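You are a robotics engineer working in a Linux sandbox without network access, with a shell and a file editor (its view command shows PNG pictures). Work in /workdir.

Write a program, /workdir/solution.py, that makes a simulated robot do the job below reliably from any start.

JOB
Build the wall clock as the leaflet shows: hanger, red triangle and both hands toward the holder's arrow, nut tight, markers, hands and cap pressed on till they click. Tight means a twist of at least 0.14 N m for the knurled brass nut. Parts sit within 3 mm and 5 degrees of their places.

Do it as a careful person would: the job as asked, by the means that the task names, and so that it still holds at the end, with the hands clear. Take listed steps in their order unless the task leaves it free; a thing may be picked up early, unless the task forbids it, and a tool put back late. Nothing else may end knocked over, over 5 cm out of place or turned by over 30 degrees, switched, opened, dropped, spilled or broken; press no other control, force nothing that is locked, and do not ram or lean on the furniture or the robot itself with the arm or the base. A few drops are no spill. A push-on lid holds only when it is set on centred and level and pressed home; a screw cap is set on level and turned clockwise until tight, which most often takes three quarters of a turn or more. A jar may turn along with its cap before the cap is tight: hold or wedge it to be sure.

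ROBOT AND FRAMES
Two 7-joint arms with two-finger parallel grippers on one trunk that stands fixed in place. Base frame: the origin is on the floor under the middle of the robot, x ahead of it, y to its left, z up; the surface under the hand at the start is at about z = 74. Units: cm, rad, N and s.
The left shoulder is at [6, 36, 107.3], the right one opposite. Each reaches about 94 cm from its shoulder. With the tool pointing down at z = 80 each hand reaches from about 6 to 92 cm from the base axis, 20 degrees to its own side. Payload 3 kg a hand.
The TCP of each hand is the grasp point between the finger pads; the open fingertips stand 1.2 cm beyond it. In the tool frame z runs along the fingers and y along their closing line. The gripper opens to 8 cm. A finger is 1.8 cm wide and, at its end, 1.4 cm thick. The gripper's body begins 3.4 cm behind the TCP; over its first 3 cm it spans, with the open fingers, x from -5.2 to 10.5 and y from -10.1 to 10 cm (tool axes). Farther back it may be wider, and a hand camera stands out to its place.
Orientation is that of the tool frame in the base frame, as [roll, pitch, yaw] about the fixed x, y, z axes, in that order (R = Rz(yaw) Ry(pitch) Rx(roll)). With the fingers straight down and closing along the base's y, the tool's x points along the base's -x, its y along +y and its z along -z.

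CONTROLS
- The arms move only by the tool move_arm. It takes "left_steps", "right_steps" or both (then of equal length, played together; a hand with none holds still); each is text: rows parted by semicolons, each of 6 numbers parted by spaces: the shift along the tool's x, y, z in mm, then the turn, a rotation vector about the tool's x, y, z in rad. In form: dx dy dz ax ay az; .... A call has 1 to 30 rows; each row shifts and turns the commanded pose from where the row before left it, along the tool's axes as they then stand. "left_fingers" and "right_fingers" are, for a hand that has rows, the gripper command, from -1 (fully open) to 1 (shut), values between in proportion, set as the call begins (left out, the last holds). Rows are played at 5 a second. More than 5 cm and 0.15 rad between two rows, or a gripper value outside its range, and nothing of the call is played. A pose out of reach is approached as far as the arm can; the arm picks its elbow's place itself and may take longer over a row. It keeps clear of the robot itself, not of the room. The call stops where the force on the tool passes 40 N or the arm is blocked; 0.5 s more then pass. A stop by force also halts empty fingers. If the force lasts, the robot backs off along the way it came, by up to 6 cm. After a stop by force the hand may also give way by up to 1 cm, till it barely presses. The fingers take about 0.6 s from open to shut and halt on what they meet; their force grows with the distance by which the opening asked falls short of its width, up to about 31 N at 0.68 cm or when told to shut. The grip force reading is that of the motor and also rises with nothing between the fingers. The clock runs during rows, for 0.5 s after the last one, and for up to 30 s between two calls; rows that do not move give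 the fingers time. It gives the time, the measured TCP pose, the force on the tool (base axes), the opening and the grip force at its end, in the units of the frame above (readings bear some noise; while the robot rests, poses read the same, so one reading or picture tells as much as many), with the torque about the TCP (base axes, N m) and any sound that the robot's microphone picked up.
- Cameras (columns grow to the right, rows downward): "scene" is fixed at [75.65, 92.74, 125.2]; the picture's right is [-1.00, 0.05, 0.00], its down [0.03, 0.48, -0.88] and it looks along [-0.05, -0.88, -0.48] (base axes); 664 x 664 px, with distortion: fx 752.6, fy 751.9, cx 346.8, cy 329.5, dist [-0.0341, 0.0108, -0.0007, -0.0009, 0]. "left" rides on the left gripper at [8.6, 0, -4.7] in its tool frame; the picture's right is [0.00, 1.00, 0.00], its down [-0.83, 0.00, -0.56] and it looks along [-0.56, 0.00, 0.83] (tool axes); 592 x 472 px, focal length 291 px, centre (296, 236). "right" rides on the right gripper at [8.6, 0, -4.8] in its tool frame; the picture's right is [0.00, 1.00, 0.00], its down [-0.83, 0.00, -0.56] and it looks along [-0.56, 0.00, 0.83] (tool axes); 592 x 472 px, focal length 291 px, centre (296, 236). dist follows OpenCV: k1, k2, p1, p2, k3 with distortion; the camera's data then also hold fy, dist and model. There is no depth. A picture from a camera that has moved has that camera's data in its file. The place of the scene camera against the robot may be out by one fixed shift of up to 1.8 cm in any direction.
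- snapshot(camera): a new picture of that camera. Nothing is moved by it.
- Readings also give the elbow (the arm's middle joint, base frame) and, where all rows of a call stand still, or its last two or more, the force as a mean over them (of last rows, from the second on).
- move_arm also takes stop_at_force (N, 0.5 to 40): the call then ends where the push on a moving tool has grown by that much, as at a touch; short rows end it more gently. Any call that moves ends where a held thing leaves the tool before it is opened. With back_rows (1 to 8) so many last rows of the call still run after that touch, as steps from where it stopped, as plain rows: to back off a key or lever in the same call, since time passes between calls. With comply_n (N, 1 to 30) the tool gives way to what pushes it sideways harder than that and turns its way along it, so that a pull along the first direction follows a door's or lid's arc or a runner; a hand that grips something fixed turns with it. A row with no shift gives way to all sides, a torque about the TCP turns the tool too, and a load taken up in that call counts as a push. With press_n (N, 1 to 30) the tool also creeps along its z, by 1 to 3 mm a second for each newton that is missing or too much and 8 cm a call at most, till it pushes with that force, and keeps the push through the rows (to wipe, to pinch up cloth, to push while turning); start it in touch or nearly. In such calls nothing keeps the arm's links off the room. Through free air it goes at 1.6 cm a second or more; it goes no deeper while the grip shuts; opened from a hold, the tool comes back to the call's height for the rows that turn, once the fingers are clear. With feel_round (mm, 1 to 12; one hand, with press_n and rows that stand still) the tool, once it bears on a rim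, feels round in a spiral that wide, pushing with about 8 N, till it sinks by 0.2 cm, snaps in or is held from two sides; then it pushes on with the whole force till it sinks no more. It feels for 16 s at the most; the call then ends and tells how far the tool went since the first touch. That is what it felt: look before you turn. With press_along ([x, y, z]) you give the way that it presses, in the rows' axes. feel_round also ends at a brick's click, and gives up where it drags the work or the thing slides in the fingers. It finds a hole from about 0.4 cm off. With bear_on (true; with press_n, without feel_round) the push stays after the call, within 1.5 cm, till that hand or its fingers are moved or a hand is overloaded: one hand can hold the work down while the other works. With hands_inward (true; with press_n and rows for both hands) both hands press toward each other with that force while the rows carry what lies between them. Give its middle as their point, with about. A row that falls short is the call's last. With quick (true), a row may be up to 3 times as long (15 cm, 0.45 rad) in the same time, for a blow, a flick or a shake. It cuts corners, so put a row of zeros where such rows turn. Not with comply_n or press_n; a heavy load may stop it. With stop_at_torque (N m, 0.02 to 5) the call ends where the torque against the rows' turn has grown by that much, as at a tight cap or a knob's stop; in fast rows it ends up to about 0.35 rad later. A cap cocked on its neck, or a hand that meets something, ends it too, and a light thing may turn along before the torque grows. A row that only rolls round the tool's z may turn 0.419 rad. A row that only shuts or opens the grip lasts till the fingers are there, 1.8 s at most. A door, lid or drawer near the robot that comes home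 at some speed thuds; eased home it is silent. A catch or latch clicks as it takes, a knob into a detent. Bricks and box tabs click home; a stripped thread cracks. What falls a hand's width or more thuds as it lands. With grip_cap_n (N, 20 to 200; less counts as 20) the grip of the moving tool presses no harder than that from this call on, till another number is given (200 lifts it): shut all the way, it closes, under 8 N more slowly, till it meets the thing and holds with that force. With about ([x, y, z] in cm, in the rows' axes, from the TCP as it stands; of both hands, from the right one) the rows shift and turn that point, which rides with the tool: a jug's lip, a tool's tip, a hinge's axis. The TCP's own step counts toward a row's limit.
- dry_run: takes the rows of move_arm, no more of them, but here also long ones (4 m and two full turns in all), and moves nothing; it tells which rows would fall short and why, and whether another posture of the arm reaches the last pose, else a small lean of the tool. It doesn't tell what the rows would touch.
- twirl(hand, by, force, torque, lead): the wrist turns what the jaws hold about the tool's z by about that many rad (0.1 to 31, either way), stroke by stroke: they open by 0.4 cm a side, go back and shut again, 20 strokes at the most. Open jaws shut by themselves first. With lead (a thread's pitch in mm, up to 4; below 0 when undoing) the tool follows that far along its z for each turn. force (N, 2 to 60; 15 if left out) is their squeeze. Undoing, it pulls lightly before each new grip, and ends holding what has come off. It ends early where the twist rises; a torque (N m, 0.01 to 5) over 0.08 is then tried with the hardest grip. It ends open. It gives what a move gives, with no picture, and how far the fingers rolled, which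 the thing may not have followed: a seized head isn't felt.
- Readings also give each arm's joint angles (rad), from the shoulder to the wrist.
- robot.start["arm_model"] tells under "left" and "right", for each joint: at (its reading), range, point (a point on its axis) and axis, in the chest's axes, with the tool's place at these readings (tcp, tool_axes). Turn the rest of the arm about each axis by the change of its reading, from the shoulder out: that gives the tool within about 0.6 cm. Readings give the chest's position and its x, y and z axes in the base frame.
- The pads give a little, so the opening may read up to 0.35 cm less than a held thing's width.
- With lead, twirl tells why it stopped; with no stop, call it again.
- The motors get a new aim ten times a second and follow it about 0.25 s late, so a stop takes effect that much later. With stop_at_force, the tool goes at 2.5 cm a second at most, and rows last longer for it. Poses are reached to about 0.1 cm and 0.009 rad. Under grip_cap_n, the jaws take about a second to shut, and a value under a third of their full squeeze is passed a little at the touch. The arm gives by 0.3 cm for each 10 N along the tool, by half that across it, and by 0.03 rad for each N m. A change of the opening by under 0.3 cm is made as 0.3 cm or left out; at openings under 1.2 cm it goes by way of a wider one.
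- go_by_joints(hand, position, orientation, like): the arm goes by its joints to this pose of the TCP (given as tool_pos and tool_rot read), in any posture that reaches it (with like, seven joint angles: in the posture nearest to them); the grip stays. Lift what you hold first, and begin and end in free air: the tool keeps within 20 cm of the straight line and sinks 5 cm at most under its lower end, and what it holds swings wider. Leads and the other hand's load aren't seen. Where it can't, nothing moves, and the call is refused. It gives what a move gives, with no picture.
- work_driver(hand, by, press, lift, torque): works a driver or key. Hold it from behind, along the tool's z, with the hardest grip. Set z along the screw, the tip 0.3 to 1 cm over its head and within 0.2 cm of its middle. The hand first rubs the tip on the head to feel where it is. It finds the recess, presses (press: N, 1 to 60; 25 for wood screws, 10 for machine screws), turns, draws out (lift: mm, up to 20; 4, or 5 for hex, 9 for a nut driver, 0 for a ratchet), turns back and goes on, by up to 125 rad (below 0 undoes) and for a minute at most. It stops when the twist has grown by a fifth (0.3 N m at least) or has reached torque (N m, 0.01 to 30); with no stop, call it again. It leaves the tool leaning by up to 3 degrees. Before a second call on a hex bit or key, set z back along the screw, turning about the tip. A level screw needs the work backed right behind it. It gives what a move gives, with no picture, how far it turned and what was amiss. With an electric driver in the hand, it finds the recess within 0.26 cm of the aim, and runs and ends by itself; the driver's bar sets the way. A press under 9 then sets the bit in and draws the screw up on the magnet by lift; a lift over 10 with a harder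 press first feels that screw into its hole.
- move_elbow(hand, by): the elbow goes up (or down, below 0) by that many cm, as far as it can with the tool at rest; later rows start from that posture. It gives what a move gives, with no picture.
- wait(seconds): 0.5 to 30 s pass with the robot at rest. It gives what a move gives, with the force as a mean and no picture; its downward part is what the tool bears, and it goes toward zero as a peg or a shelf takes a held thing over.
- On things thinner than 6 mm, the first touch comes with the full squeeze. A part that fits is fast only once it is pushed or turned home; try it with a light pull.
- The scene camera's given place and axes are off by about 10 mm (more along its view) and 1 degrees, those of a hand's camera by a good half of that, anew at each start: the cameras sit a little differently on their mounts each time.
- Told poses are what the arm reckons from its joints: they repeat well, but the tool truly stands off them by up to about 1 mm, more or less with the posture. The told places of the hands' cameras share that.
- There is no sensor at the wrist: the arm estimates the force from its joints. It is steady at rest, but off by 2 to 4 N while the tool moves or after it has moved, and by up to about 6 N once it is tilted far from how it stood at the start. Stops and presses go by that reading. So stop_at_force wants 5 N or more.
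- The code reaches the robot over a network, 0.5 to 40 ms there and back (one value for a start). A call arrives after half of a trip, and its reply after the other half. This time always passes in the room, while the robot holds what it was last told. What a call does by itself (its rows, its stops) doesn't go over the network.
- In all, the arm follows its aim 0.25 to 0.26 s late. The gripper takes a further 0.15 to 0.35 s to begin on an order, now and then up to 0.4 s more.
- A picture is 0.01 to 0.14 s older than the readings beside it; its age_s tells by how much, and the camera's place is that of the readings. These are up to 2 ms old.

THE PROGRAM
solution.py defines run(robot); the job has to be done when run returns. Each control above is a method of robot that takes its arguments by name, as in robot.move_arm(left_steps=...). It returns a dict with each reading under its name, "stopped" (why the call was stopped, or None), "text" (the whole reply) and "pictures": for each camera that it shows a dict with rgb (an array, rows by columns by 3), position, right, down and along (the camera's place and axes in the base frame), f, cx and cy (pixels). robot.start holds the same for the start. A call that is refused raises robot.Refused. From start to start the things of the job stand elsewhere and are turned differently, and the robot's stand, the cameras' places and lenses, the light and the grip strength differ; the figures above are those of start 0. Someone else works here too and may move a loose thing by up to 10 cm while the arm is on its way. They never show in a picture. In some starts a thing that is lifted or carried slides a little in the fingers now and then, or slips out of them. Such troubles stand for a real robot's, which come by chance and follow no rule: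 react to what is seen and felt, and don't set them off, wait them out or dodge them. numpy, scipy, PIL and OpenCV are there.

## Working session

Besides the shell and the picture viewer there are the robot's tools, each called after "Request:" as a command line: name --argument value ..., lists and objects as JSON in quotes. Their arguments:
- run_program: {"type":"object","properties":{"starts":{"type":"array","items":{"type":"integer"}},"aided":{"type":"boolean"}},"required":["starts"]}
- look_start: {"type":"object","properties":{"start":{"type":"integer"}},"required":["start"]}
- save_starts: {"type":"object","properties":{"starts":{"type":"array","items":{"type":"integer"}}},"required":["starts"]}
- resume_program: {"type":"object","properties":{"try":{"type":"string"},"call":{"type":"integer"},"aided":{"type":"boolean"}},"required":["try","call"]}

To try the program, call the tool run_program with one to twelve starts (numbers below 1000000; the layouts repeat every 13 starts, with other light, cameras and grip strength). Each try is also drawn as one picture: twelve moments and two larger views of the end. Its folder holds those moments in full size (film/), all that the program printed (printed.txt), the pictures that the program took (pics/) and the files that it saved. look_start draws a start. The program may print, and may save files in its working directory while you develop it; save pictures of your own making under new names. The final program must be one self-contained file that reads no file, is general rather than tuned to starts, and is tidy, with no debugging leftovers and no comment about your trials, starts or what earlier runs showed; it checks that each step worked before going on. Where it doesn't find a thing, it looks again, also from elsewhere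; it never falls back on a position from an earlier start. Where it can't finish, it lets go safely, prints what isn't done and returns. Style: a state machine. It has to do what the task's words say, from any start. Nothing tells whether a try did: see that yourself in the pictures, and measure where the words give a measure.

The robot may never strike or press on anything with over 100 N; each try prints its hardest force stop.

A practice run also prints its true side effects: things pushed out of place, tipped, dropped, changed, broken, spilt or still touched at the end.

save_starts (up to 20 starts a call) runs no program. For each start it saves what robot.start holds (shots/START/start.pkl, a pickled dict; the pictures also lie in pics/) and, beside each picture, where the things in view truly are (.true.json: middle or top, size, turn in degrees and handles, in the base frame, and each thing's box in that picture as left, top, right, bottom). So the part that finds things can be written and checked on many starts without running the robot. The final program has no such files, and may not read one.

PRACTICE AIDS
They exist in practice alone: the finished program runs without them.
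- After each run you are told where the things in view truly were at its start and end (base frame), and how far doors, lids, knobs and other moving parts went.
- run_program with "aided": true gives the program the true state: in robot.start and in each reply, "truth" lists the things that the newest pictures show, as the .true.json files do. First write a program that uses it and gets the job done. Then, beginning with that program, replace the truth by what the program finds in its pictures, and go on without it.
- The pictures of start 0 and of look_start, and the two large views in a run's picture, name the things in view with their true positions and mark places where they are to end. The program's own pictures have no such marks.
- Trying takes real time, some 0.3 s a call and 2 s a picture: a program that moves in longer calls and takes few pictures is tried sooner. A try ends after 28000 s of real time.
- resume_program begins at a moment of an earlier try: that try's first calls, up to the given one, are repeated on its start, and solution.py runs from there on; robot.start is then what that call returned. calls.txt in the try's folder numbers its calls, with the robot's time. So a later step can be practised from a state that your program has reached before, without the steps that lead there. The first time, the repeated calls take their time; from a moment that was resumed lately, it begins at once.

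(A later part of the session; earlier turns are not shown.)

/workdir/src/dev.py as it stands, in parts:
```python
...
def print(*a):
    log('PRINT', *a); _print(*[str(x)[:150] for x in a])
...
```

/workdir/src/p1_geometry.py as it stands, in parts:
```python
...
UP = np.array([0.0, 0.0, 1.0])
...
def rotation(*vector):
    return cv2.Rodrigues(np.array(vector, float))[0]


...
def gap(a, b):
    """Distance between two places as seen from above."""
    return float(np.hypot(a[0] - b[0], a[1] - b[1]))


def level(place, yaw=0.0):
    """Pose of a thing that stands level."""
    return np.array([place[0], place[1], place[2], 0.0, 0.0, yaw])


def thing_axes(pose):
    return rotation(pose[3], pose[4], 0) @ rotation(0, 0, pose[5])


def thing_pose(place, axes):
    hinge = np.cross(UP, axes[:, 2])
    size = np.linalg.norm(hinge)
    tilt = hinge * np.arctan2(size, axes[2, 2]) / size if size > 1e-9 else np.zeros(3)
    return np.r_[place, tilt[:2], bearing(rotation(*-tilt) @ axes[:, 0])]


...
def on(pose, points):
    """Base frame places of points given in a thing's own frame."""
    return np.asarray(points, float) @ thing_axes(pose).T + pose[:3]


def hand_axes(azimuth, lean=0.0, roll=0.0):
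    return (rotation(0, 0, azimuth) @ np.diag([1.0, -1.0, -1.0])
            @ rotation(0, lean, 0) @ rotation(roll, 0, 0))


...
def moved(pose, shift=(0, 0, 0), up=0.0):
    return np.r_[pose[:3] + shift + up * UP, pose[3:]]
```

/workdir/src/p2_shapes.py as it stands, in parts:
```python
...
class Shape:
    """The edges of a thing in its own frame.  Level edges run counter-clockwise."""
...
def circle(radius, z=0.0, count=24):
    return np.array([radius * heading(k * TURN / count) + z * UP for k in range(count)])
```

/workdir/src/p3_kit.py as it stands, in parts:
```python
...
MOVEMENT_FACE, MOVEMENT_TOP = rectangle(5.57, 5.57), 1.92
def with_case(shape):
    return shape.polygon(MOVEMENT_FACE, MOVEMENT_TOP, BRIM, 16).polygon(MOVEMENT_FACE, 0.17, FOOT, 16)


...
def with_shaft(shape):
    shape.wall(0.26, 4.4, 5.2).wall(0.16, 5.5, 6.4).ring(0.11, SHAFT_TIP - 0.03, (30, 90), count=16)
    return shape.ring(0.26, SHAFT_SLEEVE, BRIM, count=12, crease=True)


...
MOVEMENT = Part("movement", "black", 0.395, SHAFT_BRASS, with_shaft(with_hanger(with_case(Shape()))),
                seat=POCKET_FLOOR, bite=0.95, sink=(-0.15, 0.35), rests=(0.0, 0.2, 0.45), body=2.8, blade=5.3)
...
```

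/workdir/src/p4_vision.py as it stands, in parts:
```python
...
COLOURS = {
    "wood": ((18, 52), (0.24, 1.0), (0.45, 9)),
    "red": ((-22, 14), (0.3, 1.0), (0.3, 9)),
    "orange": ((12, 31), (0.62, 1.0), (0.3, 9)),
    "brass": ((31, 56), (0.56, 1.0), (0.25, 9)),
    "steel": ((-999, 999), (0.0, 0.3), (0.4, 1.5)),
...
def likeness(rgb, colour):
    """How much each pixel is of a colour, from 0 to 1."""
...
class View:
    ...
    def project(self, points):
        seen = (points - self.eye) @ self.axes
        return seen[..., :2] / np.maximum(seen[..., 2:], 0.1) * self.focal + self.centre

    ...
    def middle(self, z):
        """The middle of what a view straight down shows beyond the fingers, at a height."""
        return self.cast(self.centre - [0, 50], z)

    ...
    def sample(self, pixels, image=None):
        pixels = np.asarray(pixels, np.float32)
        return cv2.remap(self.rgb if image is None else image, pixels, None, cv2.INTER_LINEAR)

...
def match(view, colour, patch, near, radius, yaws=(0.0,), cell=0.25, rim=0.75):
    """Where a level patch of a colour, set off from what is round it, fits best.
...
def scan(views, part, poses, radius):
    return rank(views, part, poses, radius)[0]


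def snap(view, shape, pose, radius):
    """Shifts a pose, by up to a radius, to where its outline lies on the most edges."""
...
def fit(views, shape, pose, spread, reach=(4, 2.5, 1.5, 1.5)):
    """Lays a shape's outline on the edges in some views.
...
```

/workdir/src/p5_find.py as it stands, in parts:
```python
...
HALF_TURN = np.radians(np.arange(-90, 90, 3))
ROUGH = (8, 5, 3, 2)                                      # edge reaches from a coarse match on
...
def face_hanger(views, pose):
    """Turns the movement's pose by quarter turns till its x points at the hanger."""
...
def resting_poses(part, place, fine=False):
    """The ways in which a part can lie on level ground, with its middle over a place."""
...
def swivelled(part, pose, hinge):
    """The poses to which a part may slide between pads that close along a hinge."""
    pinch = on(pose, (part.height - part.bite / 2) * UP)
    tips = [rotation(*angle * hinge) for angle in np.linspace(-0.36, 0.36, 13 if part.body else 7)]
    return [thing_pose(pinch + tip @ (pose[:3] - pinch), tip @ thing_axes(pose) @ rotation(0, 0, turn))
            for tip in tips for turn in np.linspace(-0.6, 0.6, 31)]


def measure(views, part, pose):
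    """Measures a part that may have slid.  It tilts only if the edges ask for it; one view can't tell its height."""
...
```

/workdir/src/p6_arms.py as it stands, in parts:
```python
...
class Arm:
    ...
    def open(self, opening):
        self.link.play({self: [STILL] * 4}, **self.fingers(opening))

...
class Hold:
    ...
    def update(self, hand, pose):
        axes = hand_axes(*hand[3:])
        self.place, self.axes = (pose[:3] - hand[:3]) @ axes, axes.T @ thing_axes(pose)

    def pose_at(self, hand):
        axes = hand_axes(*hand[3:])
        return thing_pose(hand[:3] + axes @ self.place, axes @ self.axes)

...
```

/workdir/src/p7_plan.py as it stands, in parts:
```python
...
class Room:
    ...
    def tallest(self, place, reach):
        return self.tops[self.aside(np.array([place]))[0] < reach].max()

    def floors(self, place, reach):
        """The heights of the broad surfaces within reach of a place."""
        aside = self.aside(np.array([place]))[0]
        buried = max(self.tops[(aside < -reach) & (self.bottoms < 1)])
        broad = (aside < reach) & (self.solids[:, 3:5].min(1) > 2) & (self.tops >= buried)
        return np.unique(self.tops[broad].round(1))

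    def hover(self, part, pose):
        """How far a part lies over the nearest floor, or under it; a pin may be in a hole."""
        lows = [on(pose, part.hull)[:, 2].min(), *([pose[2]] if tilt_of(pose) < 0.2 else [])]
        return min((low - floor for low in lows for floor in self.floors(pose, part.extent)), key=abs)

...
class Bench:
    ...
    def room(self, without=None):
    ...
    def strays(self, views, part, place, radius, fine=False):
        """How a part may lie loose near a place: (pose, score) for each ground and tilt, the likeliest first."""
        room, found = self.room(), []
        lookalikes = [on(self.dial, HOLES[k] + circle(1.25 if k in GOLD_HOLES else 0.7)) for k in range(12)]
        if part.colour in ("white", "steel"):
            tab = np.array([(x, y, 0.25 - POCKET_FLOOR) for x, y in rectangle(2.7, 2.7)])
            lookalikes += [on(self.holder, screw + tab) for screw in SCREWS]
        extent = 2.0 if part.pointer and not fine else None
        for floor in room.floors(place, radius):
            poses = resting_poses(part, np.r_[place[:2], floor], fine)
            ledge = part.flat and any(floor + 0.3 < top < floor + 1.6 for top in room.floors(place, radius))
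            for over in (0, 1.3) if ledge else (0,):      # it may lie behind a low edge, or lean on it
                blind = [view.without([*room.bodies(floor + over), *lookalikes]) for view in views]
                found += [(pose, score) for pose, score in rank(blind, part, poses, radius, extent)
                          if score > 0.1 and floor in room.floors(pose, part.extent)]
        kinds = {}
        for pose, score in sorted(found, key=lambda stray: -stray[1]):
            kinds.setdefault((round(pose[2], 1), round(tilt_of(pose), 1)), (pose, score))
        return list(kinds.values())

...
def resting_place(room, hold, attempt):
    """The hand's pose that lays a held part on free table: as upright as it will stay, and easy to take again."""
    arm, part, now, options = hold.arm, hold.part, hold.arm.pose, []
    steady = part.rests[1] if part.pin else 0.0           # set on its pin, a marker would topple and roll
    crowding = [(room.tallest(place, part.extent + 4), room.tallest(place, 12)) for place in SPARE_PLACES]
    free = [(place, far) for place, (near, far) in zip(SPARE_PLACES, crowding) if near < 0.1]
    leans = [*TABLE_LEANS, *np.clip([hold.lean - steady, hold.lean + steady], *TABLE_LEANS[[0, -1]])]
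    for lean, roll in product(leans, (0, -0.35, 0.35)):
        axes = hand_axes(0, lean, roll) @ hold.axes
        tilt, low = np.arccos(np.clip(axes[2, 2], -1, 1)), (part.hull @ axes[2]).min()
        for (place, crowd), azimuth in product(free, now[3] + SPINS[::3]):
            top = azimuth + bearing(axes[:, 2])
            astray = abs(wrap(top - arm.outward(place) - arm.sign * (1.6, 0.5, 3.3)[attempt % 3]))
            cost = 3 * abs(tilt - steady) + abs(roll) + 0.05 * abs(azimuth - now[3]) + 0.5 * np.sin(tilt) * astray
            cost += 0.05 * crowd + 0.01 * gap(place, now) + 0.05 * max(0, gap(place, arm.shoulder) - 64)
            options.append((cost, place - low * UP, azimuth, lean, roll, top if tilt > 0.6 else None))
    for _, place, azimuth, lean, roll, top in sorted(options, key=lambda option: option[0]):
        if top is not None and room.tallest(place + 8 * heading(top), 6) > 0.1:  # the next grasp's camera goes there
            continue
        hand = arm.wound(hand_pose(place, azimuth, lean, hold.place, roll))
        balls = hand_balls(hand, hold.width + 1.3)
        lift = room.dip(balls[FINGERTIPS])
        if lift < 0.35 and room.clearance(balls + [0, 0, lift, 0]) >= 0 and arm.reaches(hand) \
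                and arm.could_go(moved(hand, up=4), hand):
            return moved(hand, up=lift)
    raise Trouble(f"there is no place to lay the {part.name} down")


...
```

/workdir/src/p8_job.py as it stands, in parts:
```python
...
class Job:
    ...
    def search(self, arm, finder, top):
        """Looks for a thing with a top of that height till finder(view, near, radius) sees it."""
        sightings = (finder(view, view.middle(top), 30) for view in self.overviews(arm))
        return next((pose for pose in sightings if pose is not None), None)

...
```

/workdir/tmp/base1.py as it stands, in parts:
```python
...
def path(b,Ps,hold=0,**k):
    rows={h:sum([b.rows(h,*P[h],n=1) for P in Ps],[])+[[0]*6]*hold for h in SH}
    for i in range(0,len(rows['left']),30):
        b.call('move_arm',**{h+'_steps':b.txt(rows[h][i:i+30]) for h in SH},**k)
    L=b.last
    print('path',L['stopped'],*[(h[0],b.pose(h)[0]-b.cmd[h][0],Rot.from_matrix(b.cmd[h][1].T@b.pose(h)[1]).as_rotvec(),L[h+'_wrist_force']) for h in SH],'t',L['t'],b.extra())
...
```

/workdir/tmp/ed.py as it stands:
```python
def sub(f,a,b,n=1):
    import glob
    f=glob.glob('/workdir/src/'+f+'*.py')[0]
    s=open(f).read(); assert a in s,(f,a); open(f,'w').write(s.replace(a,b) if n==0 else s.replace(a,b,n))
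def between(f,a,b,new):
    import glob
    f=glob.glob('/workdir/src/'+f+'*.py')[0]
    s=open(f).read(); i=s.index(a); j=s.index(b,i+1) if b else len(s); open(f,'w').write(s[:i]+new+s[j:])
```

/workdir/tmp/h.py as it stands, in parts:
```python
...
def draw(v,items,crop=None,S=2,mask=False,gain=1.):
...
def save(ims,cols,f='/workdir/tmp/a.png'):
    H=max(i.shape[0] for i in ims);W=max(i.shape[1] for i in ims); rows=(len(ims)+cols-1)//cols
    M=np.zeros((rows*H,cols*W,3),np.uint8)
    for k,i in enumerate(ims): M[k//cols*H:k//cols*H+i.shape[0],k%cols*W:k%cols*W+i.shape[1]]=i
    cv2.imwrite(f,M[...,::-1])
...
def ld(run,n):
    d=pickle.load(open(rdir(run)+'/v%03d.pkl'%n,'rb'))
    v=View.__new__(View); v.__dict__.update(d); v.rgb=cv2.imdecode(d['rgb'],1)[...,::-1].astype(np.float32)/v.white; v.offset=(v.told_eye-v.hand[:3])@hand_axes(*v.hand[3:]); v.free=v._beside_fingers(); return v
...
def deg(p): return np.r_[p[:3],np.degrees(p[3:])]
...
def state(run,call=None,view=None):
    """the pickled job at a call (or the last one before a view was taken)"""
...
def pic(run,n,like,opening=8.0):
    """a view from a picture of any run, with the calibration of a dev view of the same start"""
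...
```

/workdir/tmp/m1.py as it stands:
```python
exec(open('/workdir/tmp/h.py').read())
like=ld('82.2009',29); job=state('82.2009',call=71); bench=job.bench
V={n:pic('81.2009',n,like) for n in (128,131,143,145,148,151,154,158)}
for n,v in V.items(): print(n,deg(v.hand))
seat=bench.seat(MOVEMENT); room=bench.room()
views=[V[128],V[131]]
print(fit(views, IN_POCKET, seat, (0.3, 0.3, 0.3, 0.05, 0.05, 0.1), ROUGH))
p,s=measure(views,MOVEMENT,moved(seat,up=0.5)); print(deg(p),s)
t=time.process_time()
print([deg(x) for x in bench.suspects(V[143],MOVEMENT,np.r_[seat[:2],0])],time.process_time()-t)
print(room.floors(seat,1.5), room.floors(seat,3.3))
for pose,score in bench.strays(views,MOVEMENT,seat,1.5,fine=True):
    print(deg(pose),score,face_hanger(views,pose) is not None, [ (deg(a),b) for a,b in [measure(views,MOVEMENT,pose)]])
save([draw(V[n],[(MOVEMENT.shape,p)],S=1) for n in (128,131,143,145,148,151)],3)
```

View /workdir/tmp/a.png

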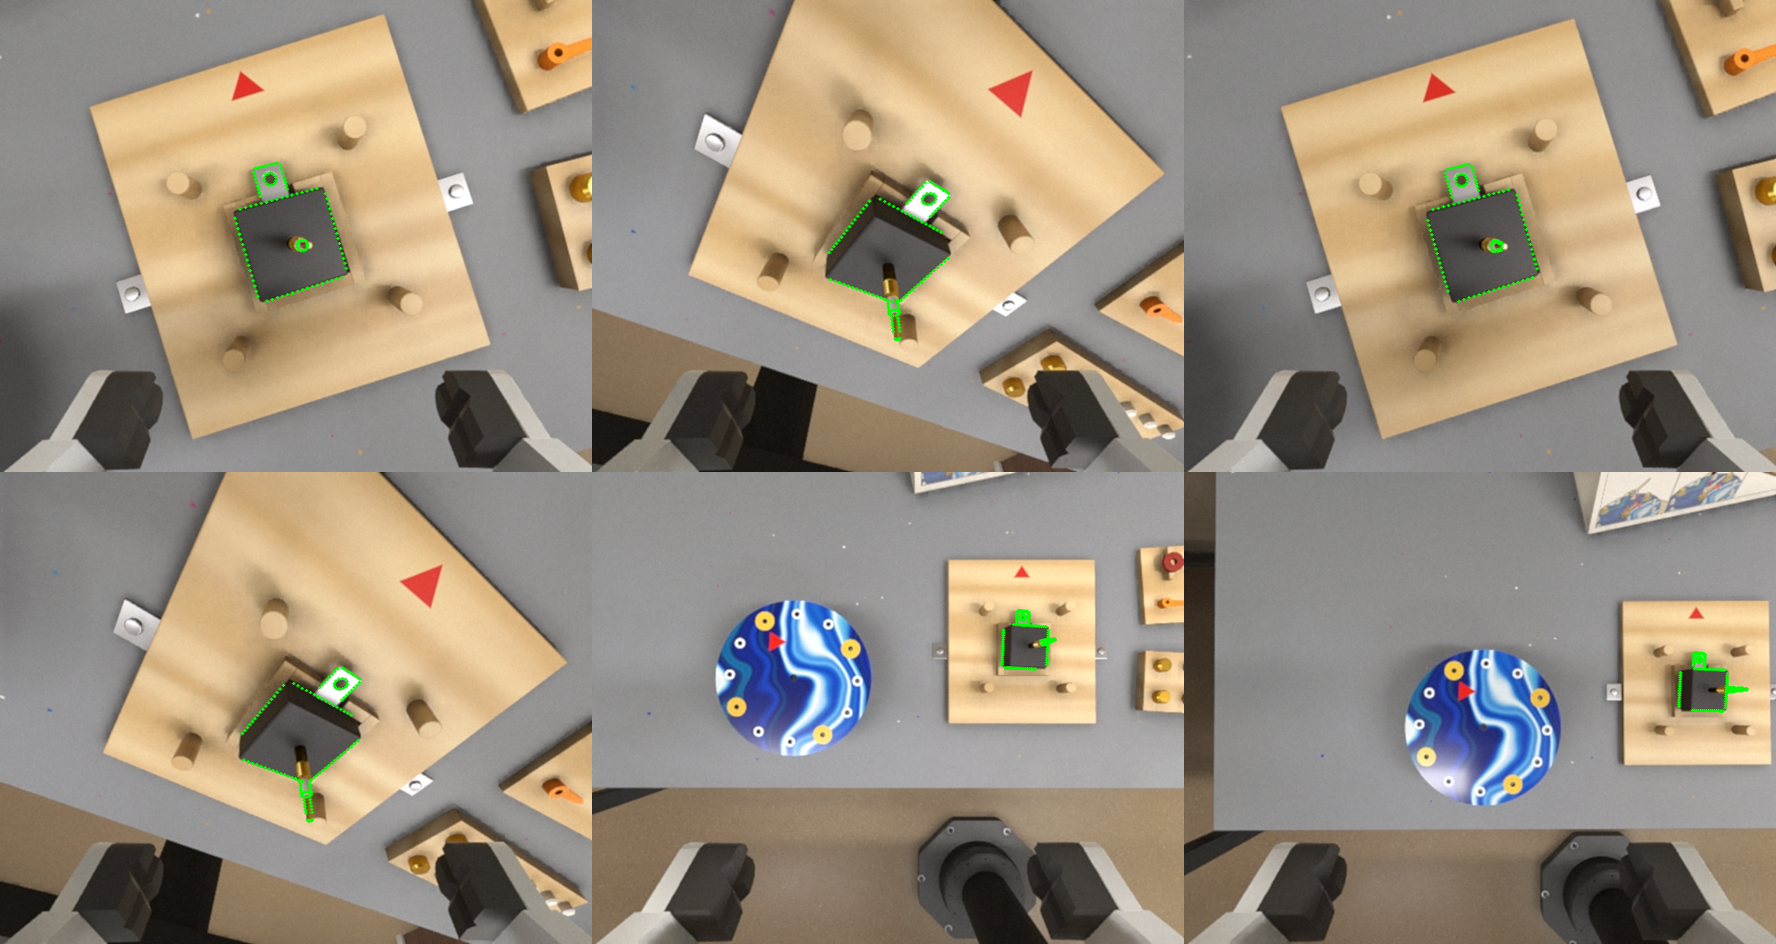

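```bash
cd /workdir; cat > tmp/m2.py <<'E'
exec(open('/workdir/tmp/h.py').read())
like=ld('82.2009',29); job=state('82.2009',call=71); bench=job.bench; hold=job.hold
ims=[]
for n in (93,95,99,104,108,114,116,120,123):
    v=pic('81.2009',n,like,0.5); start=hold.pose_at(v.hand)
    t=time.process_time()
    p,s=measure([v],MOVEMENT,start); hold.update(v.hand,p) if s>0.35 else None
    # brute force
    best=(None,0)
    for dz in (0,-.4,-.8,-1.2):
        st=moved(p,up=dz); st=scan([v],MOVEMENT,swivelled(MOVEMENT,st,hand_axes(*v.hand[3:])[:,1]),0.7)[0]
        q,u=fit([v],MOVEMENT.shape,st,(.3,.3,.5,.15,.15,.15),ROUGH)
        if u>best[1]: best=(q,u)
    print(n,deg(v.hand)[2:],'meas',deg(p),'%.2f'%s,'lean %.2f'%hold.lean,'| best',deg(best[0]),'%.2f'%best[1],((best[0][:3]-v.hand[:3])@hand_axes(*v.hand[3:])))
    ims.append(draw(v,[(MOVEMENT.shape,best[0])],S=1)[100:440,96:496])
save(ims,3)
E
python tmp/m2.py
```

```text
93 [ 8.289 30.55  -3.659  0.218] meas [73.108 14.916  3.735  0.503 -0.244  1.38 ] 0.24 lean -0.07 | best [74.59  15.861  2.533  0.988 -6.342 16.918] 0.47 [2.179 0.018 5.629]
95 [7.674 7.059 6.221 0.332] meas [ 73.192  15.462   3.163   4.116  -8.988 -13.581] 0.39 lean -0.06 | best [ 73.704  15.568   1.686   3.11   -8.24  -16.974] 0.63 [ 0.972 -0.553  6.133]
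99 [ 7.15  11.242 17.315 -0.479] meas [ 73.763  15.628   2.93    6.162 -19.692 -10.431] 0.40 lean -0.06 | best [ 73.764  15.092   1.823   2.507  -9.063 -15.69 ] 0.70 [ 0.183 -0.087  5.637]
104 [ 8.251 10.603 16.057 -0.076] meas [ 72.971  15.096   3.787   2.077   0.618 -15.286] 0.47 lean 0.28 | best [ 73.476  14.998   2.867   2.177  -7.235 -16.578] 0.70 [ 0.174 -0.059  5.652]
108 [ 8.245 11.879 15.935 -0.068] meas [ 73.015  15.091   3.779   2.045   0.786 -13.969] 0.53 lean 0.28 | best [ 73.546  15.033   2.909   2.959  -8.727 -15.273] 0.67 [ 0.228 -0.083  5.614]
114 [ 7.786 23.263 29.905  0.36 ] meas [72.962 15.293  3.756  7.155 -7.947 -3.291] 0.63 lean 0.34 | best [ 73.177  15.476   3.068  11.022 -21.586  -3.573] 0.76 [ 0.259 -0.089  5.592]
116 [ 6.96  23.826 30.538 -0.687] meas [73.02  15.149  2.96   4.678 -4.506 -3.567] 0.71 lean 0.43 | best [ 73.181  15.313   2.107   6.147 -15.943  -4.865] 0.77 [-0.098 -0.02   5.577]
120 [ 7.762 24.794 29.833  0.329] meas [72.836 15.177  3.73   5.287 -3.377 -0.559] 0.61 lean 0.43 | best [ 73.     15.365   2.913   7.334 -15.911  -2.074] 0.71 [0.022 0.003 5.603]
123 [ 6.915 24.395 30.253 -0.429] meas [72.952 15.123  2.903  5.791 -0.901 -0.982] 0.66 lean 0.47 | best [ 73.117  15.308   2.032   9.567 -15.608  -1.796] 0.74 [-0.171 -0.109  5.552]
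```

```bash
cd /workdir; cat > tmp/m3.py <<'E'
exec(open('/workdir/tmp/h.py').read())
like=ld('82.2009',29); job=state('82.2009',call=71); bench=job.bench; hold=job.hold
v=pic('81.2009',93,like,0.5); start=hold.pose_at(v.hand); H=hand_axes(*v.hand[3:])
res=[]
for dz in (0,.6,1.2):
  for a in np.linspace(-.6,.6,13):
    for tw in np.linspace(-.6,.6,7):
        pinch=v.hand[:3]+0.5*H[:,2]; R=rotation(*a*H[:,1]); st=moved(start,up=-dz)
        st=thing_pose(pinch+R@(st[:3]-pinch),R@thing_axes(st)@rotation(0,0,tw))
        st=snap(v,MOVEMENT.shape,st,0.5)
        q,u=fit([v],MOVEMENT.shape,st,(.3,.3,.5,.15,.15,.15),ROUGH); res.append((u,q,dz,a,tw))
res.sort(key=lambda r:-r[0])
for u,q,dz,a,tw in res[:6]: print('%.2f'%u,deg(q),(q[:3]-v.hand[:3])@H,dz,a,tw)
print(deg(start))
save([draw(v,[(MOVEMENT.shape,r[1])],S=1.5) for r in res[:1]],1)
E
python tmp/m3.py
```

```text
0.71 [ 74.856  16.235   2.291  11.726 -14.984  15.936] [ 2.613 -0.168  5.844] 1.2 0.3999999999999999 0.3999999999999999
0.52 [ 75.025  16.298   2.602  13.07  -17.826  11.773] [ 2.77  -0.137  5.522] 1.2 0.3999999999999999 0.19999999999999996
0.44 [ 74.754  16.19    2.567  14.98  -19.932  17.974] [ 2.484 -0.181  5.576] 1.2 0.4999999999999999 0.3999999999999999
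0.42 [73.482 15.19   3.843 -2.154  7.247 21.6  ] [0.803 0.029 4.404] 0 -0.10000000000000003 0.3999999999999999
0.42 [73.482 15.187  3.848 -2.268  7.349 21.684] [0.801 0.032 4.399] 0 0.0 0.3999999999999999
0.42 [ 75.561  16.36    4.519  21.154 -31.963   7.083] [3.14  0.075 3.577] 0 0.6 0.0
[73.066 14.979  3.735  0.503 -0.244  0.367]
```

```bash
cd /workdir; cat > tmp/e2.py <<'E'
exec(open('/workdir/tmp/ed.py').read())
between('p5','def swivelled','def points_so','''def swivelled(part, pose, hinge, drop):
    """The poses to which a part may swing, once it has slid down a way, between pads that close along a hinge."""
    pinch = on(pose, (part.height - part.bite / 2) * UP)
    angles = 0.06 * np.arange(-8, 9) if part.body else 0.12 * np.arange(-3, 4)
    return [thing_pose(pinch + tip @ (on(pose, -drop * UP) - pinch), tip @ thing_axes(pose) @ rotation(0, 0, turn))
            for tip in (rotation(*angle * hinge) for angle in angles) for turn in np.linspace(-0.6, 0.6, 31)]


def measure(views, part, pose):
    """Measures a part that may have slid.  It tilts only if the edges ask for it.

    One view tells the height of the movement alone, by its size.
    """
    rise, turn = 0.3 * (len(views) > 1), 0.15 * bool(part.blade)
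    best, support = fit(views, part.shape, pose, (0.08, 0.08, rise / 3, 0, 0, turn / 3), (3, 2, 1.5))
    margin = 0.1 if gap(best, pose) < 0.15 else 0.0
    starts = [pose, snap(views[0], part.shape, pose, 0.7)]
    for drop in (0, 0.6, 1.2) if part.body else (0,) if part.blade else ():
        starts.append(scan(views, part, swivelled(part, pose, hand_axes(*views[0].hand[3:])[:, 1], drop), 0.5)[0])
    for start in starts:
        other, share = fit(views, part.shape, start, (0.3, 0.3, 0.3 if part.body else rise, 0.15, 0.15, turn), ROUGH)
        if share > support + margin:
            best, support, margin = other, share, 0.0
    return best, support


''')
E
python tmp/e2.py; cat > tmp/m2.py <<'E'
exec(open('/workdir/tmp/h.py').read())
like=ld('82.2009',29); job=state('82.2009',call=71); bench=job.bench; hold=job.hold
for n in (93,95,99,104,108,114,116,120,123):
    v=pic('81.2009',n,like,0.5); start=hold.pose_at(v.hand)
    t=time.process_time()
    p,s=measure([v],MOVEMENT,start); hold.update(v.hand,p) if s>0.35 else None
    print(n,deg(v.hand)[2:],'meas',deg(p),'%.2f'%s,'lean %.2f'%hold.lean,hold.place,'%.1f'%(time.process_time()-t))
hold=state('82.2009',call=71).hold
for n in range(29,35):
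    v=ld('82.2009',n); p,s=measure([v],MOVEMENT,hold.pose_at(v.hand)); hold.update(v.hand,p); print(n,deg(p),'%.2f'%s,hold.place)
E
python tmp/m2.py
```

```text
93 [ 8.289 30.55  -3.659  0.218] meas [ 74.879  16.454   2.492  10.938 -16.582  13.971] 0.55 lean -0.41 [ 2.731 -0.345  5.636] 1.3
95 [7.674 7.059 6.221 0.332] meas [ 73.616  15.41    1.548   2.61   -7.133 -15.304] 0.52 lean -0.02 [ 0.851 -0.406  6.257] 1.4
99 [ 7.15  11.242 17.315 -0.479] meas [ 73.781  15.102   1.833   2.895 -10.459 -15.413] 0.70 lean 0.11 [ 0.203 -0.094  5.632] 1.4
104 [ 8.251 10.603 16.057 -0.076] meas [ 73.496  15.033   2.894   2.94   -9.179 -16.393] 0.67 lean 0.11 [ 0.207 -0.089  5.633] 1.4
108 [ 8.245 11.879 15.935 -0.068] meas [ 73.532  15.037   2.885   3.127  -8.989 -15.27 ] 0.66 lean 0.11 [ 0.209 -0.09   5.634] 1.4
114 [ 7.786 23.263 29.905  0.36 ] meas [ 73.158  15.471   3.007  10.783 -20.84   -3.767] 0.76 lean 0.11 [ 0.211 -0.091  5.635] 1.4
116 [ 6.96  23.826 30.538 -0.687] meas [ 73.21   15.332   2.135   8.508 -19.51   -4.009] 0.79 lean 0.16 [-0.055 -0.026  5.569] 1.4
120 [ 7.762 24.794 29.833  0.329] meas [ 72.989  15.397   2.904   9.469 -18.291  -1.735] 0.75 lean 0.16 [ 0.021 -0.03   5.613] 1.3
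123 [ 6.915 24.395 30.253 -0.429] meas [ 73.112  15.312   2.046   8.939 -17.13   -1.578] 0.81 lean 0.19 [-0.166 -0.114  5.538] 1.2
29 [73.021 14.856  3.67   0.226  0.2    0.179] 0.69 [0.292 0.009 4.545]
30 [72.943 15.02   2.2    0.226  0.2    0.153] 0.72 [0.304 0.012 4.544]
31 [73.068 15.034  2.021 -0.169 -0.165 -0.433] 0.65 [0.293 0.022 4.545]
32 [73.032 14.951  2.061 -0.167 -0.166  0.209] 0.66 [0.282 0.007 4.546]
33 [73.17  15.092  1.981  0.373  0.288 -1.838] 0.53 [0.396 0.02  4.537]
34 [72.927 15.004  2.061  0.031 -0.048  1.958] 0.68 [0.312 0.004 4.543]
```

```bash
cd /workdir; cat > tmp/e3.py <<'E'
exec(open('/workdir/tmp/ed.py').read())
sub('p7','''        for floor in room.floors(place, radius):
            poses = resting_poses(part, np.r_[place[:2], floor], fine)
            ledge = part.flat and any(floor + 0.3 < top < floor + 1.6 for top in room.floors(place, radius))
            for over in (0, 1.3) if ledge else (0,):      # it may lie behind a low edge, or lean on it
''','''        floors = room.floors(place, radius + part.body)
        for floor in floors:
            poses = resting_poses(part, np.r_[place[:2], floor], fine)
            ledge = part.flat and any(floor + 0.3 < top < floor + 1.6 for top in floors)
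            for over in (1.3,) if part.body else (0, 1.3) if ledge else (0,):     # it may lean on a low edge
''')
sub('p7','room.tallest(place, part.extent + 4)','room.tallest(place, part.extent + 4 - part.body)')
E
python tmp/e3.py; sed -i 's/^save(.*//' tmp/m1.py; cat >> tmp/m1.py <<'E'
for pair in ((128,131),(143,145)):
  views=[V[k] for k in pair]
  for place in (seat,moved(seat,(-.4,-.1,0)),moved(seat,(1,1,0))):
    for pose,score in bench.strays(views,MOVEMENT,place,1.5,fine=True)[:4]:
        pose2=face_hanger(views,pose)
        if pose2 is not None and score>.25:
            q,s=measure(views,MOVEMENT,pose2); print(pair,deg(pose),'%.2f'%score,deg(q),'%.2f'%s,'%.2f'%scan(views,MOVEMENT,[q],0)[1],'%.2f'%room.hover(MOVEMENT,q))
        else: print(pair,deg(pose),score,pose2)
E
python tmp/m1.py | tail -n +9
```

```text
(array([73.108, 15.357,  1.372,  0.141, -0.036, -0.018]), np.float64(0.7327586206896551))
[73.126 15.376  1.422  8.537 -3.012 -1.431] 0.812
[array([ 72.64 ,  14.868,   2.758, -25.783,   0.   ,  -0.   ])] 115.960131758
[1.7] [1.7]
[ 73.953  15.598   0.9     0.      0.    -67.219] 0.13051320612430573 True [(array([ 73.364,  15.829,   0.326,   1.885,   7.408, -90.692]), np.float64(0.3493975903614458))]
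[ 74.203  15.785   1.7     0.      0.    -67.219] 0.12118792533874512 True [(array([ 74.214,  15.705,   1.531,   0.   ,   0.   , -68.054]), np.float64(0.324))]
[ 73.637  15.723   1.287   0.     11.459 -90.   ] 0.11567606776952744 True [(array([ 73.665,  15.592,   1.164,   0.   ,  11.459, -88.684]), np.float64(0.24344569288389514))]
[ 73.64   15.43    1.958 -25.783   0.     -0.   ] 0.11037509888410568 True [(array([ 73.657,  15.464,   2.03 , -25.783,   0.   ,   0.309]), np.float64(0.2846715328467153))]
[  73.908   15.115    2.307  -18.231   18.231 -165.   ] 0.10647408664226532 True [(array([  73.96 ,   15.168,    2.324,  -18.231,   18.231, -164.564]), np.float64(0.2862453531598513))]
[ 73.631  15.525   1.389  -8.103   8.103 150.   ] 0.10634228587150574 False [(array([ 73.812,  14.93 ,   0.759,  -7.865,   1.627, 176.668]), np.float64(0.31716417910447764))]
[73.756 15.983  1.455  8.103  8.103 90.   ] 0.10407168418169022 True [(array([73.802, 16.064,  1.408,  8.103,  8.103, 89.079]), np.float64(0.21933085501858737))]
[ 74.39   14.032   1.719 -11.459   0.     75.   ] 0.1012759655714035 True [(array([ 74.378,  14.08 ,   1.589, -11.459,   0.   ,  75.007]), np.float64(0.27137546468401486))]
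(128, 131) [ 73.953  15.598   0.9     0.      0.    -67.219] 0.13051320612430573 [73.953 15.598  0.9    0.     0.    -1.173]
(128, 131) [ 74.203  15.785   1.7     0.      0.    -67.219] 0.12118792533874512 [74.203 15.785  1.7    0.     0.    -1.173]
(128, 131) [ 73.637  15.723   1.287   0.     11.459 -90.   ] 0.11567606776952744 [73.637 15.723  1.287  0.     0.2   -0.   ]
(128, 131) [ 73.64   15.43    1.958 -25.783   0.     -0.   ] 0.11037509888410568 [73.64  15.43   1.958 -0.45   0.    -0.   ]
(128, 131) [ 73.865  15.56    0.9     0.      0.    -67.219] 0.13718663156032562 [73.865 15.56   0.9    0.     0.    -1.173]
(128, 131) [ 74.178  15.685   1.7     0.      0.    -67.219] 0.1098044142127037 [74.178 15.685  1.7    0.     0.    -1.173]
(128, 131) [73.487 16.123  1.287  0.    11.459 90.   ] 0.10704292356967926 [73.487 16.123  1.287  0.     0.2    6.283]
(128, 131) [ 73.362  15.998   1.446   0.     11.459 -60.   ] 0.10455715656280518 [73.362 15.998  1.446  0.     0.2   -1.047]
(128, 131) [ 74.14   15.785   0.9     0.      0.    -67.219] 0.12971478700637817 [74.14  15.785  0.9    0.     0.    -1.173]
(128, 131) [ 74.39   15.848   1.7     0.      0.    -67.219] 0.11852388083934784 [74.39  15.848  1.7    0.     0.    -1.173]
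(128, 131) [ 75.588  16.108   2.314   8.103  -8.103 -90.   ] 0.11138396710157394 [75.588 16.108  2.314  0.141 -0.141 -1.571]
(128, 131) [ 75.456  16.16    1.287  -0.    -11.459 -90.   ] 0.10948541015386581 [75.456 16.16   1.287 -0.    -0.2   -1.571]
(143, 145) [ 73.387  16.223   1.719   0.     11.459 -15.   ] 0.15665455162525177 [73.387 16.223  1.719  0.     0.2   -0.262]
(143, 145) [ 73.328  15.973   0.9     0.      0.    -11.069] 0.12487912178039551 [73.328 15.973  0.9    0.     0.    -0.193]
(143, 145) [73.015 15.66   1.7    0.     0.    -7.058] 0.12194077670574188 [73.015 15.66   1.7    0.     0.    -0.123]
(143, 145) [ 73.512  16.223   1.287   0.     11.459 -90.   ] 0.11930079013109207 [73.512 16.223  1.287  0.     0.2   -0.   ]
(143, 145) [ 73.362  16.185   1.719   0.     11.459 -15.   ] 0.14268803596496582 [73.362 16.185  1.719  0.     0.2   -0.262]
(143, 145) [ 73.74   15.81    0.9     0.      0.    -59.197] 0.13151082396507263 [73.74  15.81   0.9    0.     0.    -1.033]
(143, 145) [ 73.981  15.55    1.455  -8.103   8.103 -90.   ] 0.12838026881217957 [73.981 15.55   1.455 -0.141  0.141 -0.   ]
(143, 145) [72.99  15.685  1.7    0.     0.    -7.058] 0.12649914622306824 [72.99  15.685  1.7    0.     0.    -0.123]
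(143, 145) [73.515 15.848  0.9    0.     0.    -7.058] 0.1315668523311615 [73.515 15.848  0.9    0.     0.    -0.123]
(143, 145) [ 73.328  16.035   1.7     0.      0.    -11.069] 0.12476805597543716 [73.328 16.035  1.7    0.     0.    -0.193]
(143, 145) [ 73.443  16.92    1.719   8.103   8.103 -30.   ] 0.12205591052770615 [73.443 16.92   1.719  0.141  0.141 -0.524]
(143, 145) [ 75.4    16.045   1.514   8.103  -8.103 -90.   ] 0.12167993187904358 [75.4   16.045  1.514  0.141 -0.141 -1.571]
```

```bash
cd /workdir; grep -n "CASE\|HANGER\|part.body\|\.body" src/p*.py | cut -c1-170; cat > tmp/m4.py <<'E'
exec(open('/workdir/tmp/h.py').read())
like=ld('82.2009',29); job=state('82.2009',call=71); bench=job.bench
V={n:pic('81.2009',n,like) for n in (128,131,143,145,158,161,163)}
seat=bench.seat(MOVEMENT); room=bench.room()
BARE=with_shaft(with_case(Shape()))
for ns in ((128,131),(143,145),(158,)):
  views=[V[k] for k in ns]
  for z in (0,0.9,1.7):
    t=time.process_time()
    pose, score = match(views[0], "black", MOVEMENT_FACE, np.r_[seat[:2],z+1.6], 3, HALF_TURN[15:45], 0.15, 0.9)
    out=[]
    for tilt in [(0,0),*circle(.25,count=4)[:,:2]]:
        st=np.r_[pose[:2],z,tilt,pose[5]]; st[:3]+=pose[:3]-on(st,1.6*UP)
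        q,s=fit(views,BARE,st,(.5,.5,.5,.2,.2,.2),(12,)+ROUGH); out.append((s,q))
    s,q=max(out,key=lambda o:o[0]); h=face_hanger(views,q)
    print(ns,z,'%.2f'%score,deg(q),np.round([o[0] for o in out],2),None if h is None else '%.0f %.2f'%(np.degrees(h[5]),scan(views,MOVEMENT,[h],0)[1]),'%.1f'%(time.process_time()-t))
E
python tmp/m4.py
```

```text
src/p3_kit.py:35:CASE, HANGER = with_case(Shape()), with_hanger(Shape())
src/p3_kit.py:98:        if self.body:
src/p3_kit.py:118:        if self.body:
src/p3_kit.py:119:            return circle(0.75 * self.body, MOVEMENT_TOP, 8)
src/p5_find.py:44:    pose = snap(view, CASE, moved(pose, up=-1.6), 1.2)
src/p5_find.py:45:    pose, support = fit([view], CASE, pose, (1, 1, 0.3, 0, 0, 0.3), ROUGH)
src/p5_find.py:56:            _, pixels, normals = visible_outline(view, HANGER, candidate)
src/p5_find.py:86:        elif part.body:
src/p5_find.py:105:    angles = 0.06 * np.arange(-8, 9) if part.body else 0.12 * np.arange(-3, 4)
src/p5_find.py:119:    for drop in (0, 0.6, 1.2) if part.body else (0,) if part.blade else ():
src/p5_find.py:122:        other, share = fit(views, part.shape, start, (0.3, 0.3, 0.3 if part.body else rise, 0.15, 0.15, turn), ROUGH)
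src/p7_plan.py:13:    solids = [pillar(pose, part.radius, SHAFT_TIP if part.body else part.height)]
src/p7_plan.py:16:    if part.body:
src/p7_plan.py:17:        solids.append(prism(pose, (2 * part.body, 2 * part.body), MOVEMENT_TOP))
src/p7_plan.py:163:        floors = room.floors(place, radius + part.body)
src/p7_plan.py:167:            for over in (1.3,) if part.body else (0, 1.3) if ledge else (0,):     # it may lean on a low edge
src/p7_plan.py:208:    axes, upright = thing_axes(pose), tilt_of(pose) < 0.25 or part.body
src/p7_plan.py:216:            if upright and abs(lean) < 0.65 or over_blade or part.body:
src/p7_plan.py:222:            cost = abs(lean - PART_LEAN * (not part.body)) + 2 * abs(own[2, 1])
src/p7_plan.py:252:                        twist = arm.sign * (wound[3] - arm.outward(wound)) - np.pi / 2 * bool(part.body)
src/p7_plan.py:339:    crowding = [(room.tallest(place, part.extent + 4 - part.body), room.tallest(place, 12)) for place in SPARE_PLACES]
src/p8_job.py:352:        if self.step.part.body:                   # it may have caught by its corners
src/p8_job.py:388:        bored = not (part.pin or part.body)
src/p8_job.py:389:        for k, aside in enumerate(PECKS[:4] if bored else POCKET_PECKS if part.body else PECKS):
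(128, 131) 0 0.28 [ 73.019  16.186  -0.225 -18.539  -3.173  36.611] [0.15 0.22 0.18 0.23 0.15] 307 0.06 0.3
(128, 131) 0.9 0.30 [73.128 15.383  1.415  8.677 -3.052 -1.172] [0.62 0.7  0.42 0.38 0.69] -1 0.08 0.3
(128, 131) 1.7 0.29 [73.128 15.382  1.419  8.586 -2.871 -1.238] [0.71 0.7  0.49 0.44 0.68] -1 0.08 0.4
(143, 145) 0 0.31 [72.669 17.468  0.571 27.593  3.888 43.319] [0.18 0.26 0.2  0.23 0.22] 313 0.09 0.4
(143, 145) 0.9 0.33 [73.113 15.375  1.434  8.552 -2.828 -1.103] [0.67 0.73 0.57 0.41 0.77] -1 0.11 0.4
(143, 145) 1.7 0.32 [73.112 15.376  1.434  8.592 -2.881 -1.102] [0.73 0.74 0.57 0.47 0.73] -1 0.12 0.3
(158,) 0 0.26 [72.937 15.27   1.622  5.966  4.382 -0.901] [0.66 0.42 0.64 0.49 0.44] -1 0.13 0.2
(158,) 0.9 0.28 [73.074 15.261  1.647  5.918 -3.174 -0.756] [0.92 0.9  0.92 0.73 0.92] -1 0.20 0.2
(158,) 1.7 0.27 [73.068 15.261  1.675  5.951 -3.111 -0.784] [0.87 0.91 0.91 0.69 0.91] -1 0.20 0.2
```

```bash
cd /workdir; cat > tmp/m5.py <<'E'
exec(open('/workdir/tmp/h.py').read())
like=ld('82.2009',29)
p=np.r_[73.128,15.383,1.415,np.radians([8.677,-3.052,-1.172])]
print(like.white)
for n in (128,131,143,145,148,158):
    v=pic('81.2009',n,like); px=v.project(on(p,MOVEMENT.skin)); c=v.sample(px[None])
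    print(n,cv2.cvtColor(c,cv2.COLOR_RGB2HSV)[0,:,2],likeness(c,'black').mean(), 'table', np.median(v.rgb[200:260,5:40].reshape(-1,3),0))
for n in (24,25,26,27):
    v=ld('82.2009',n); px=v.project(on(level((85.45,38.85,0),1.53),MOVEMENT.skin)); c=v.sample(px[None])
    print(n,cv2.cvtColor(c,cv2.COLOR_RGB2HSV)[0,:,2],likeness(c,'black').mean())
E
python tmp/m5.py
```

```text
[130. 127. 122.]
128 [0.618 0.575 0.585 0.619 0.663 0.725 0.712 0.67 ] 0.17029122 table [1.073 1.071 1.066]
131 [0.699 0.707 0.654 0.678 0.687 0.944 0.669 0.71 ] 0.0 table [1.177 1.173 1.189]
143 [0.587 0.563 0.583 0.621 0.656 0.721 0.696 0.635] 0.21733525 table [1.023 1.016 1.016]
145 [0.685 0.678 0.632 0.653 0.667 0.848 0.673 0.669] 0.014842525 table [1.154 1.15  1.164]
148 [0.624 0.606 0.633 0.694 0.677 0.671 0.65  0.616] 0.10126211 table [1.123 1.118 1.115]
158 [0.587 0.578 0.599 0.641 0.698 0.717 0.67  0.616] 0.19150642 table [0.954 0.945 0.943]
24 [0.392 0.408 0.4   0.411 0.392 0.364 0.535 0.353] 0.97044015
25 [0.383 0.332 0.399 0.43  0.436 0.482 0.468 0.471] 1.0
26 [0.655 0.726 0.74  0.78  0.765 0.698 0.657 0.623] 0.022435911
27 [0.415 0.473 0.519 0.496 0.474 0.845 0.406 0.39 ] 0.8592498
```

```bash
cd /workdir; cat > tmp/m6.py <<'E'
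exec(open('/workdir/tmp/h.py').read())
import re,os
from multiprocessing import Pool
cases={}
for f in sorted(glob.glob('/workdir/runs/0[5-8]*/log.txt')):
    s=open(f).read()
    if 'STATE calibrate' not in s: continue
    m=re.search(r'MEAS \[(\d+), (\d+)\].*T movement',s)
    d=f.split('/')[-2]
    if m and os.path.exists(os.path.dirname(f)+'/v%03d.pkl'%int(m[1])): cases[d.split('start')[1]]=(d[:3]+'.'+d.split('start')[1],int(m[1]),int(m[2]))
pickle.dump(cases,open('/workdir/tmp/movcases.pkl','wb'))
def one(c):
    run,a,b=c
    try: V=[ld(run,n) for n in (a-1,a,b)]
    except Exception as e: return run,None
    T=[t for t in V[1].truth if 'movement' in t['name']][0]; c=np.array(T['centre'])
    row=[]
    for top in (0.5,0.62,0.72):
        COLOURS['black']=((-999,999),(0,0.45),(0,top))
        for v in V[:2]:
            p,s=match(v,'black',MOVEMENT_FACE,(v.middle(0) if v is V[0] else np.r_[c[:2],0])+1.6*UP,30 if v is V[0] else 4,HALF_TURN[15:45],0.15,0.9)
            row.append(s*(1 if gap(p,c)<2.2 else -1))
    return run,np.round(row,2)
with Pool(8) as P: R=P.map(one,cases.values())
A=np.array([r for _,r in R if r is not None]); print(len(A)); print('min',A.min(0)); print('p10',np.percentile(A,10,axis=0)); print('med',np.median(A,0))
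for n,r in R:
    if r is not None and r.min()<0.6: print(n,r)
E
nproc; time python tmp/m6.py
```

```text
2
49
min [ 0.59  0.49 -0.51 -0.47 -0.49 -0.46]
p10 [ 0.66   0.596 -0.44  -0.43  -0.452 -0.422]
med [ 0.74  0.77  0.57  0.48 -0.42 -0.31]
051.27 [ 0.71  0.85  0.6   0.58 -0.45  0.47]
051.28 [ 0.76  0.73  0.62  0.47 -0.44 -0.35]
051.29 [0.8  0.8  0.76 0.56 0.56 0.42]
051.31 [ 0.77  0.71  0.56 -0.43 -0.41 -0.31]
057.32 [ 0.72  0.73  0.55  0.46 -0.44  0.4 ]
057.33 [ 0.7   0.56  0.47  0.36 -0.39  0.31]
057.34 [ 0.75  0.76  0.61  0.47 -0.45 -0.37]
057.36 [ 0.76  0.83  0.6   0.59 -0.44  0.4 ]
062.37 [ 0.72  0.63  0.54 -0.4  -0.43 -0.34]
062.38 [ 0.76  0.87  0.48  0.67 -0.4   0.5 ]
062.39 [0.82 0.78 0.66 0.51 0.44 0.41]
062.40 [ 0.66  0.71  0.46  0.48 -0.43 -0.38]
062.41 [ 0.75  0.8   0.6   0.53 -0.45 -0.42]
062.42 [ 0.75  0.66  0.61  0.41 -0.43 -0.35]
062.43 [ 0.66  0.53 -0.44 -0.41 -0.44 -0.35]
062.44 [ 0.7   0.8  -0.45  0.48 -0.44  0.37]
067.45 [ 0.68  0.84  0.47  0.62 -0.42  0.44]
067.46 [0.8  0.88 0.75 0.73 0.55 0.52]
067.47 [ 0.71  0.54  0.45 -0.45 -0.49 -0.42]
067.48 [ 0.76  0.88  0.57  0.64  0.44 -0.43]
067.49 [0.79 0.85 0.73 0.65 0.52 0.47]
067.50 [ 0.78  0.85  0.66  0.56  0.46 -0.43]
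067.51 [ 0.62  0.49 -0.47  0.4  -0.44 -0.34]
067.52 [ 0.79  0.81  0.57  0.53 -0.41  0.42]
067.53 [ 0.59  0.6  -0.44  0.41 -0.43 -0.34]
067.54 [ 0.79  0.85  0.7   0.59  0.53 -0.45]
067.55 [ 0.8   0.72  0.66  0.48 -0.46  0.36]
067.56 [ 0.73  0.73  0.53  0.47 -0.43 -0.42]
070.57 [ 0.67  0.81 -0.44  0.48 -0.4  -0.37]
070.58 [ 0.68  0.84  0.49  0.56  0.44 -0.42]
070.59 [0.79 0.88 0.71 0.72 0.52 0.52]
070.60 [ 0.74  0.67 -0.47 -0.47 -0.46 -0.4 ]
070.61 [0.78 0.88 0.62 0.62 0.45 0.42]
070.62 [ 0.68  0.77 -0.51  0.56 -0.43  0.38]
070.63 [ 0.71  0.77  0.49 -0.47 -0.41 -0.37]
070.64 [ 0.71  0.64 -0.43  0.44 -0.42  0.39]
070.65 [ 0.79  0.84  0.64  0.6  -0.47  0.4 ]
070.66 [ 0.68  0.64  0.47  0.42 -0.42 -0.34]
070.67 [ 0.74  0.72  0.57  0.45 -0.43  0.38]
070.68 [0.78 0.82 0.6  0.59 0.42 0.43]
073.106 [ 0.73  0.67  0.62 -0.42 -0.49 -0.37]
073.111 [ 0.74  0.75  0.5   0.49 -0.41  0.36]
077.69 [ 0.65  0.63 -0.44 -0.43 -0.45 -0.42]
077.70 [ 0.77  0.79  0.6   0.48 -0.43  0.37]
077.71 [ 0.77  0.86  0.68  0.63  0.53 -0.46]
077.72 [ 0.66  0.68  0.4   0.41 -0.32 -0.29]
077.73 [ 0.73  0.58  0.51 -0.44 -0.43 -0.33]
077.74 [ 0.79  0.86  0.69  0.63  0.49 -0.44]
082.2009 [0.8  0.88 0.71 0.79 0.48 0.59]
real	0m8.620s
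user	0m15.089s
sys	0m0.952s
```

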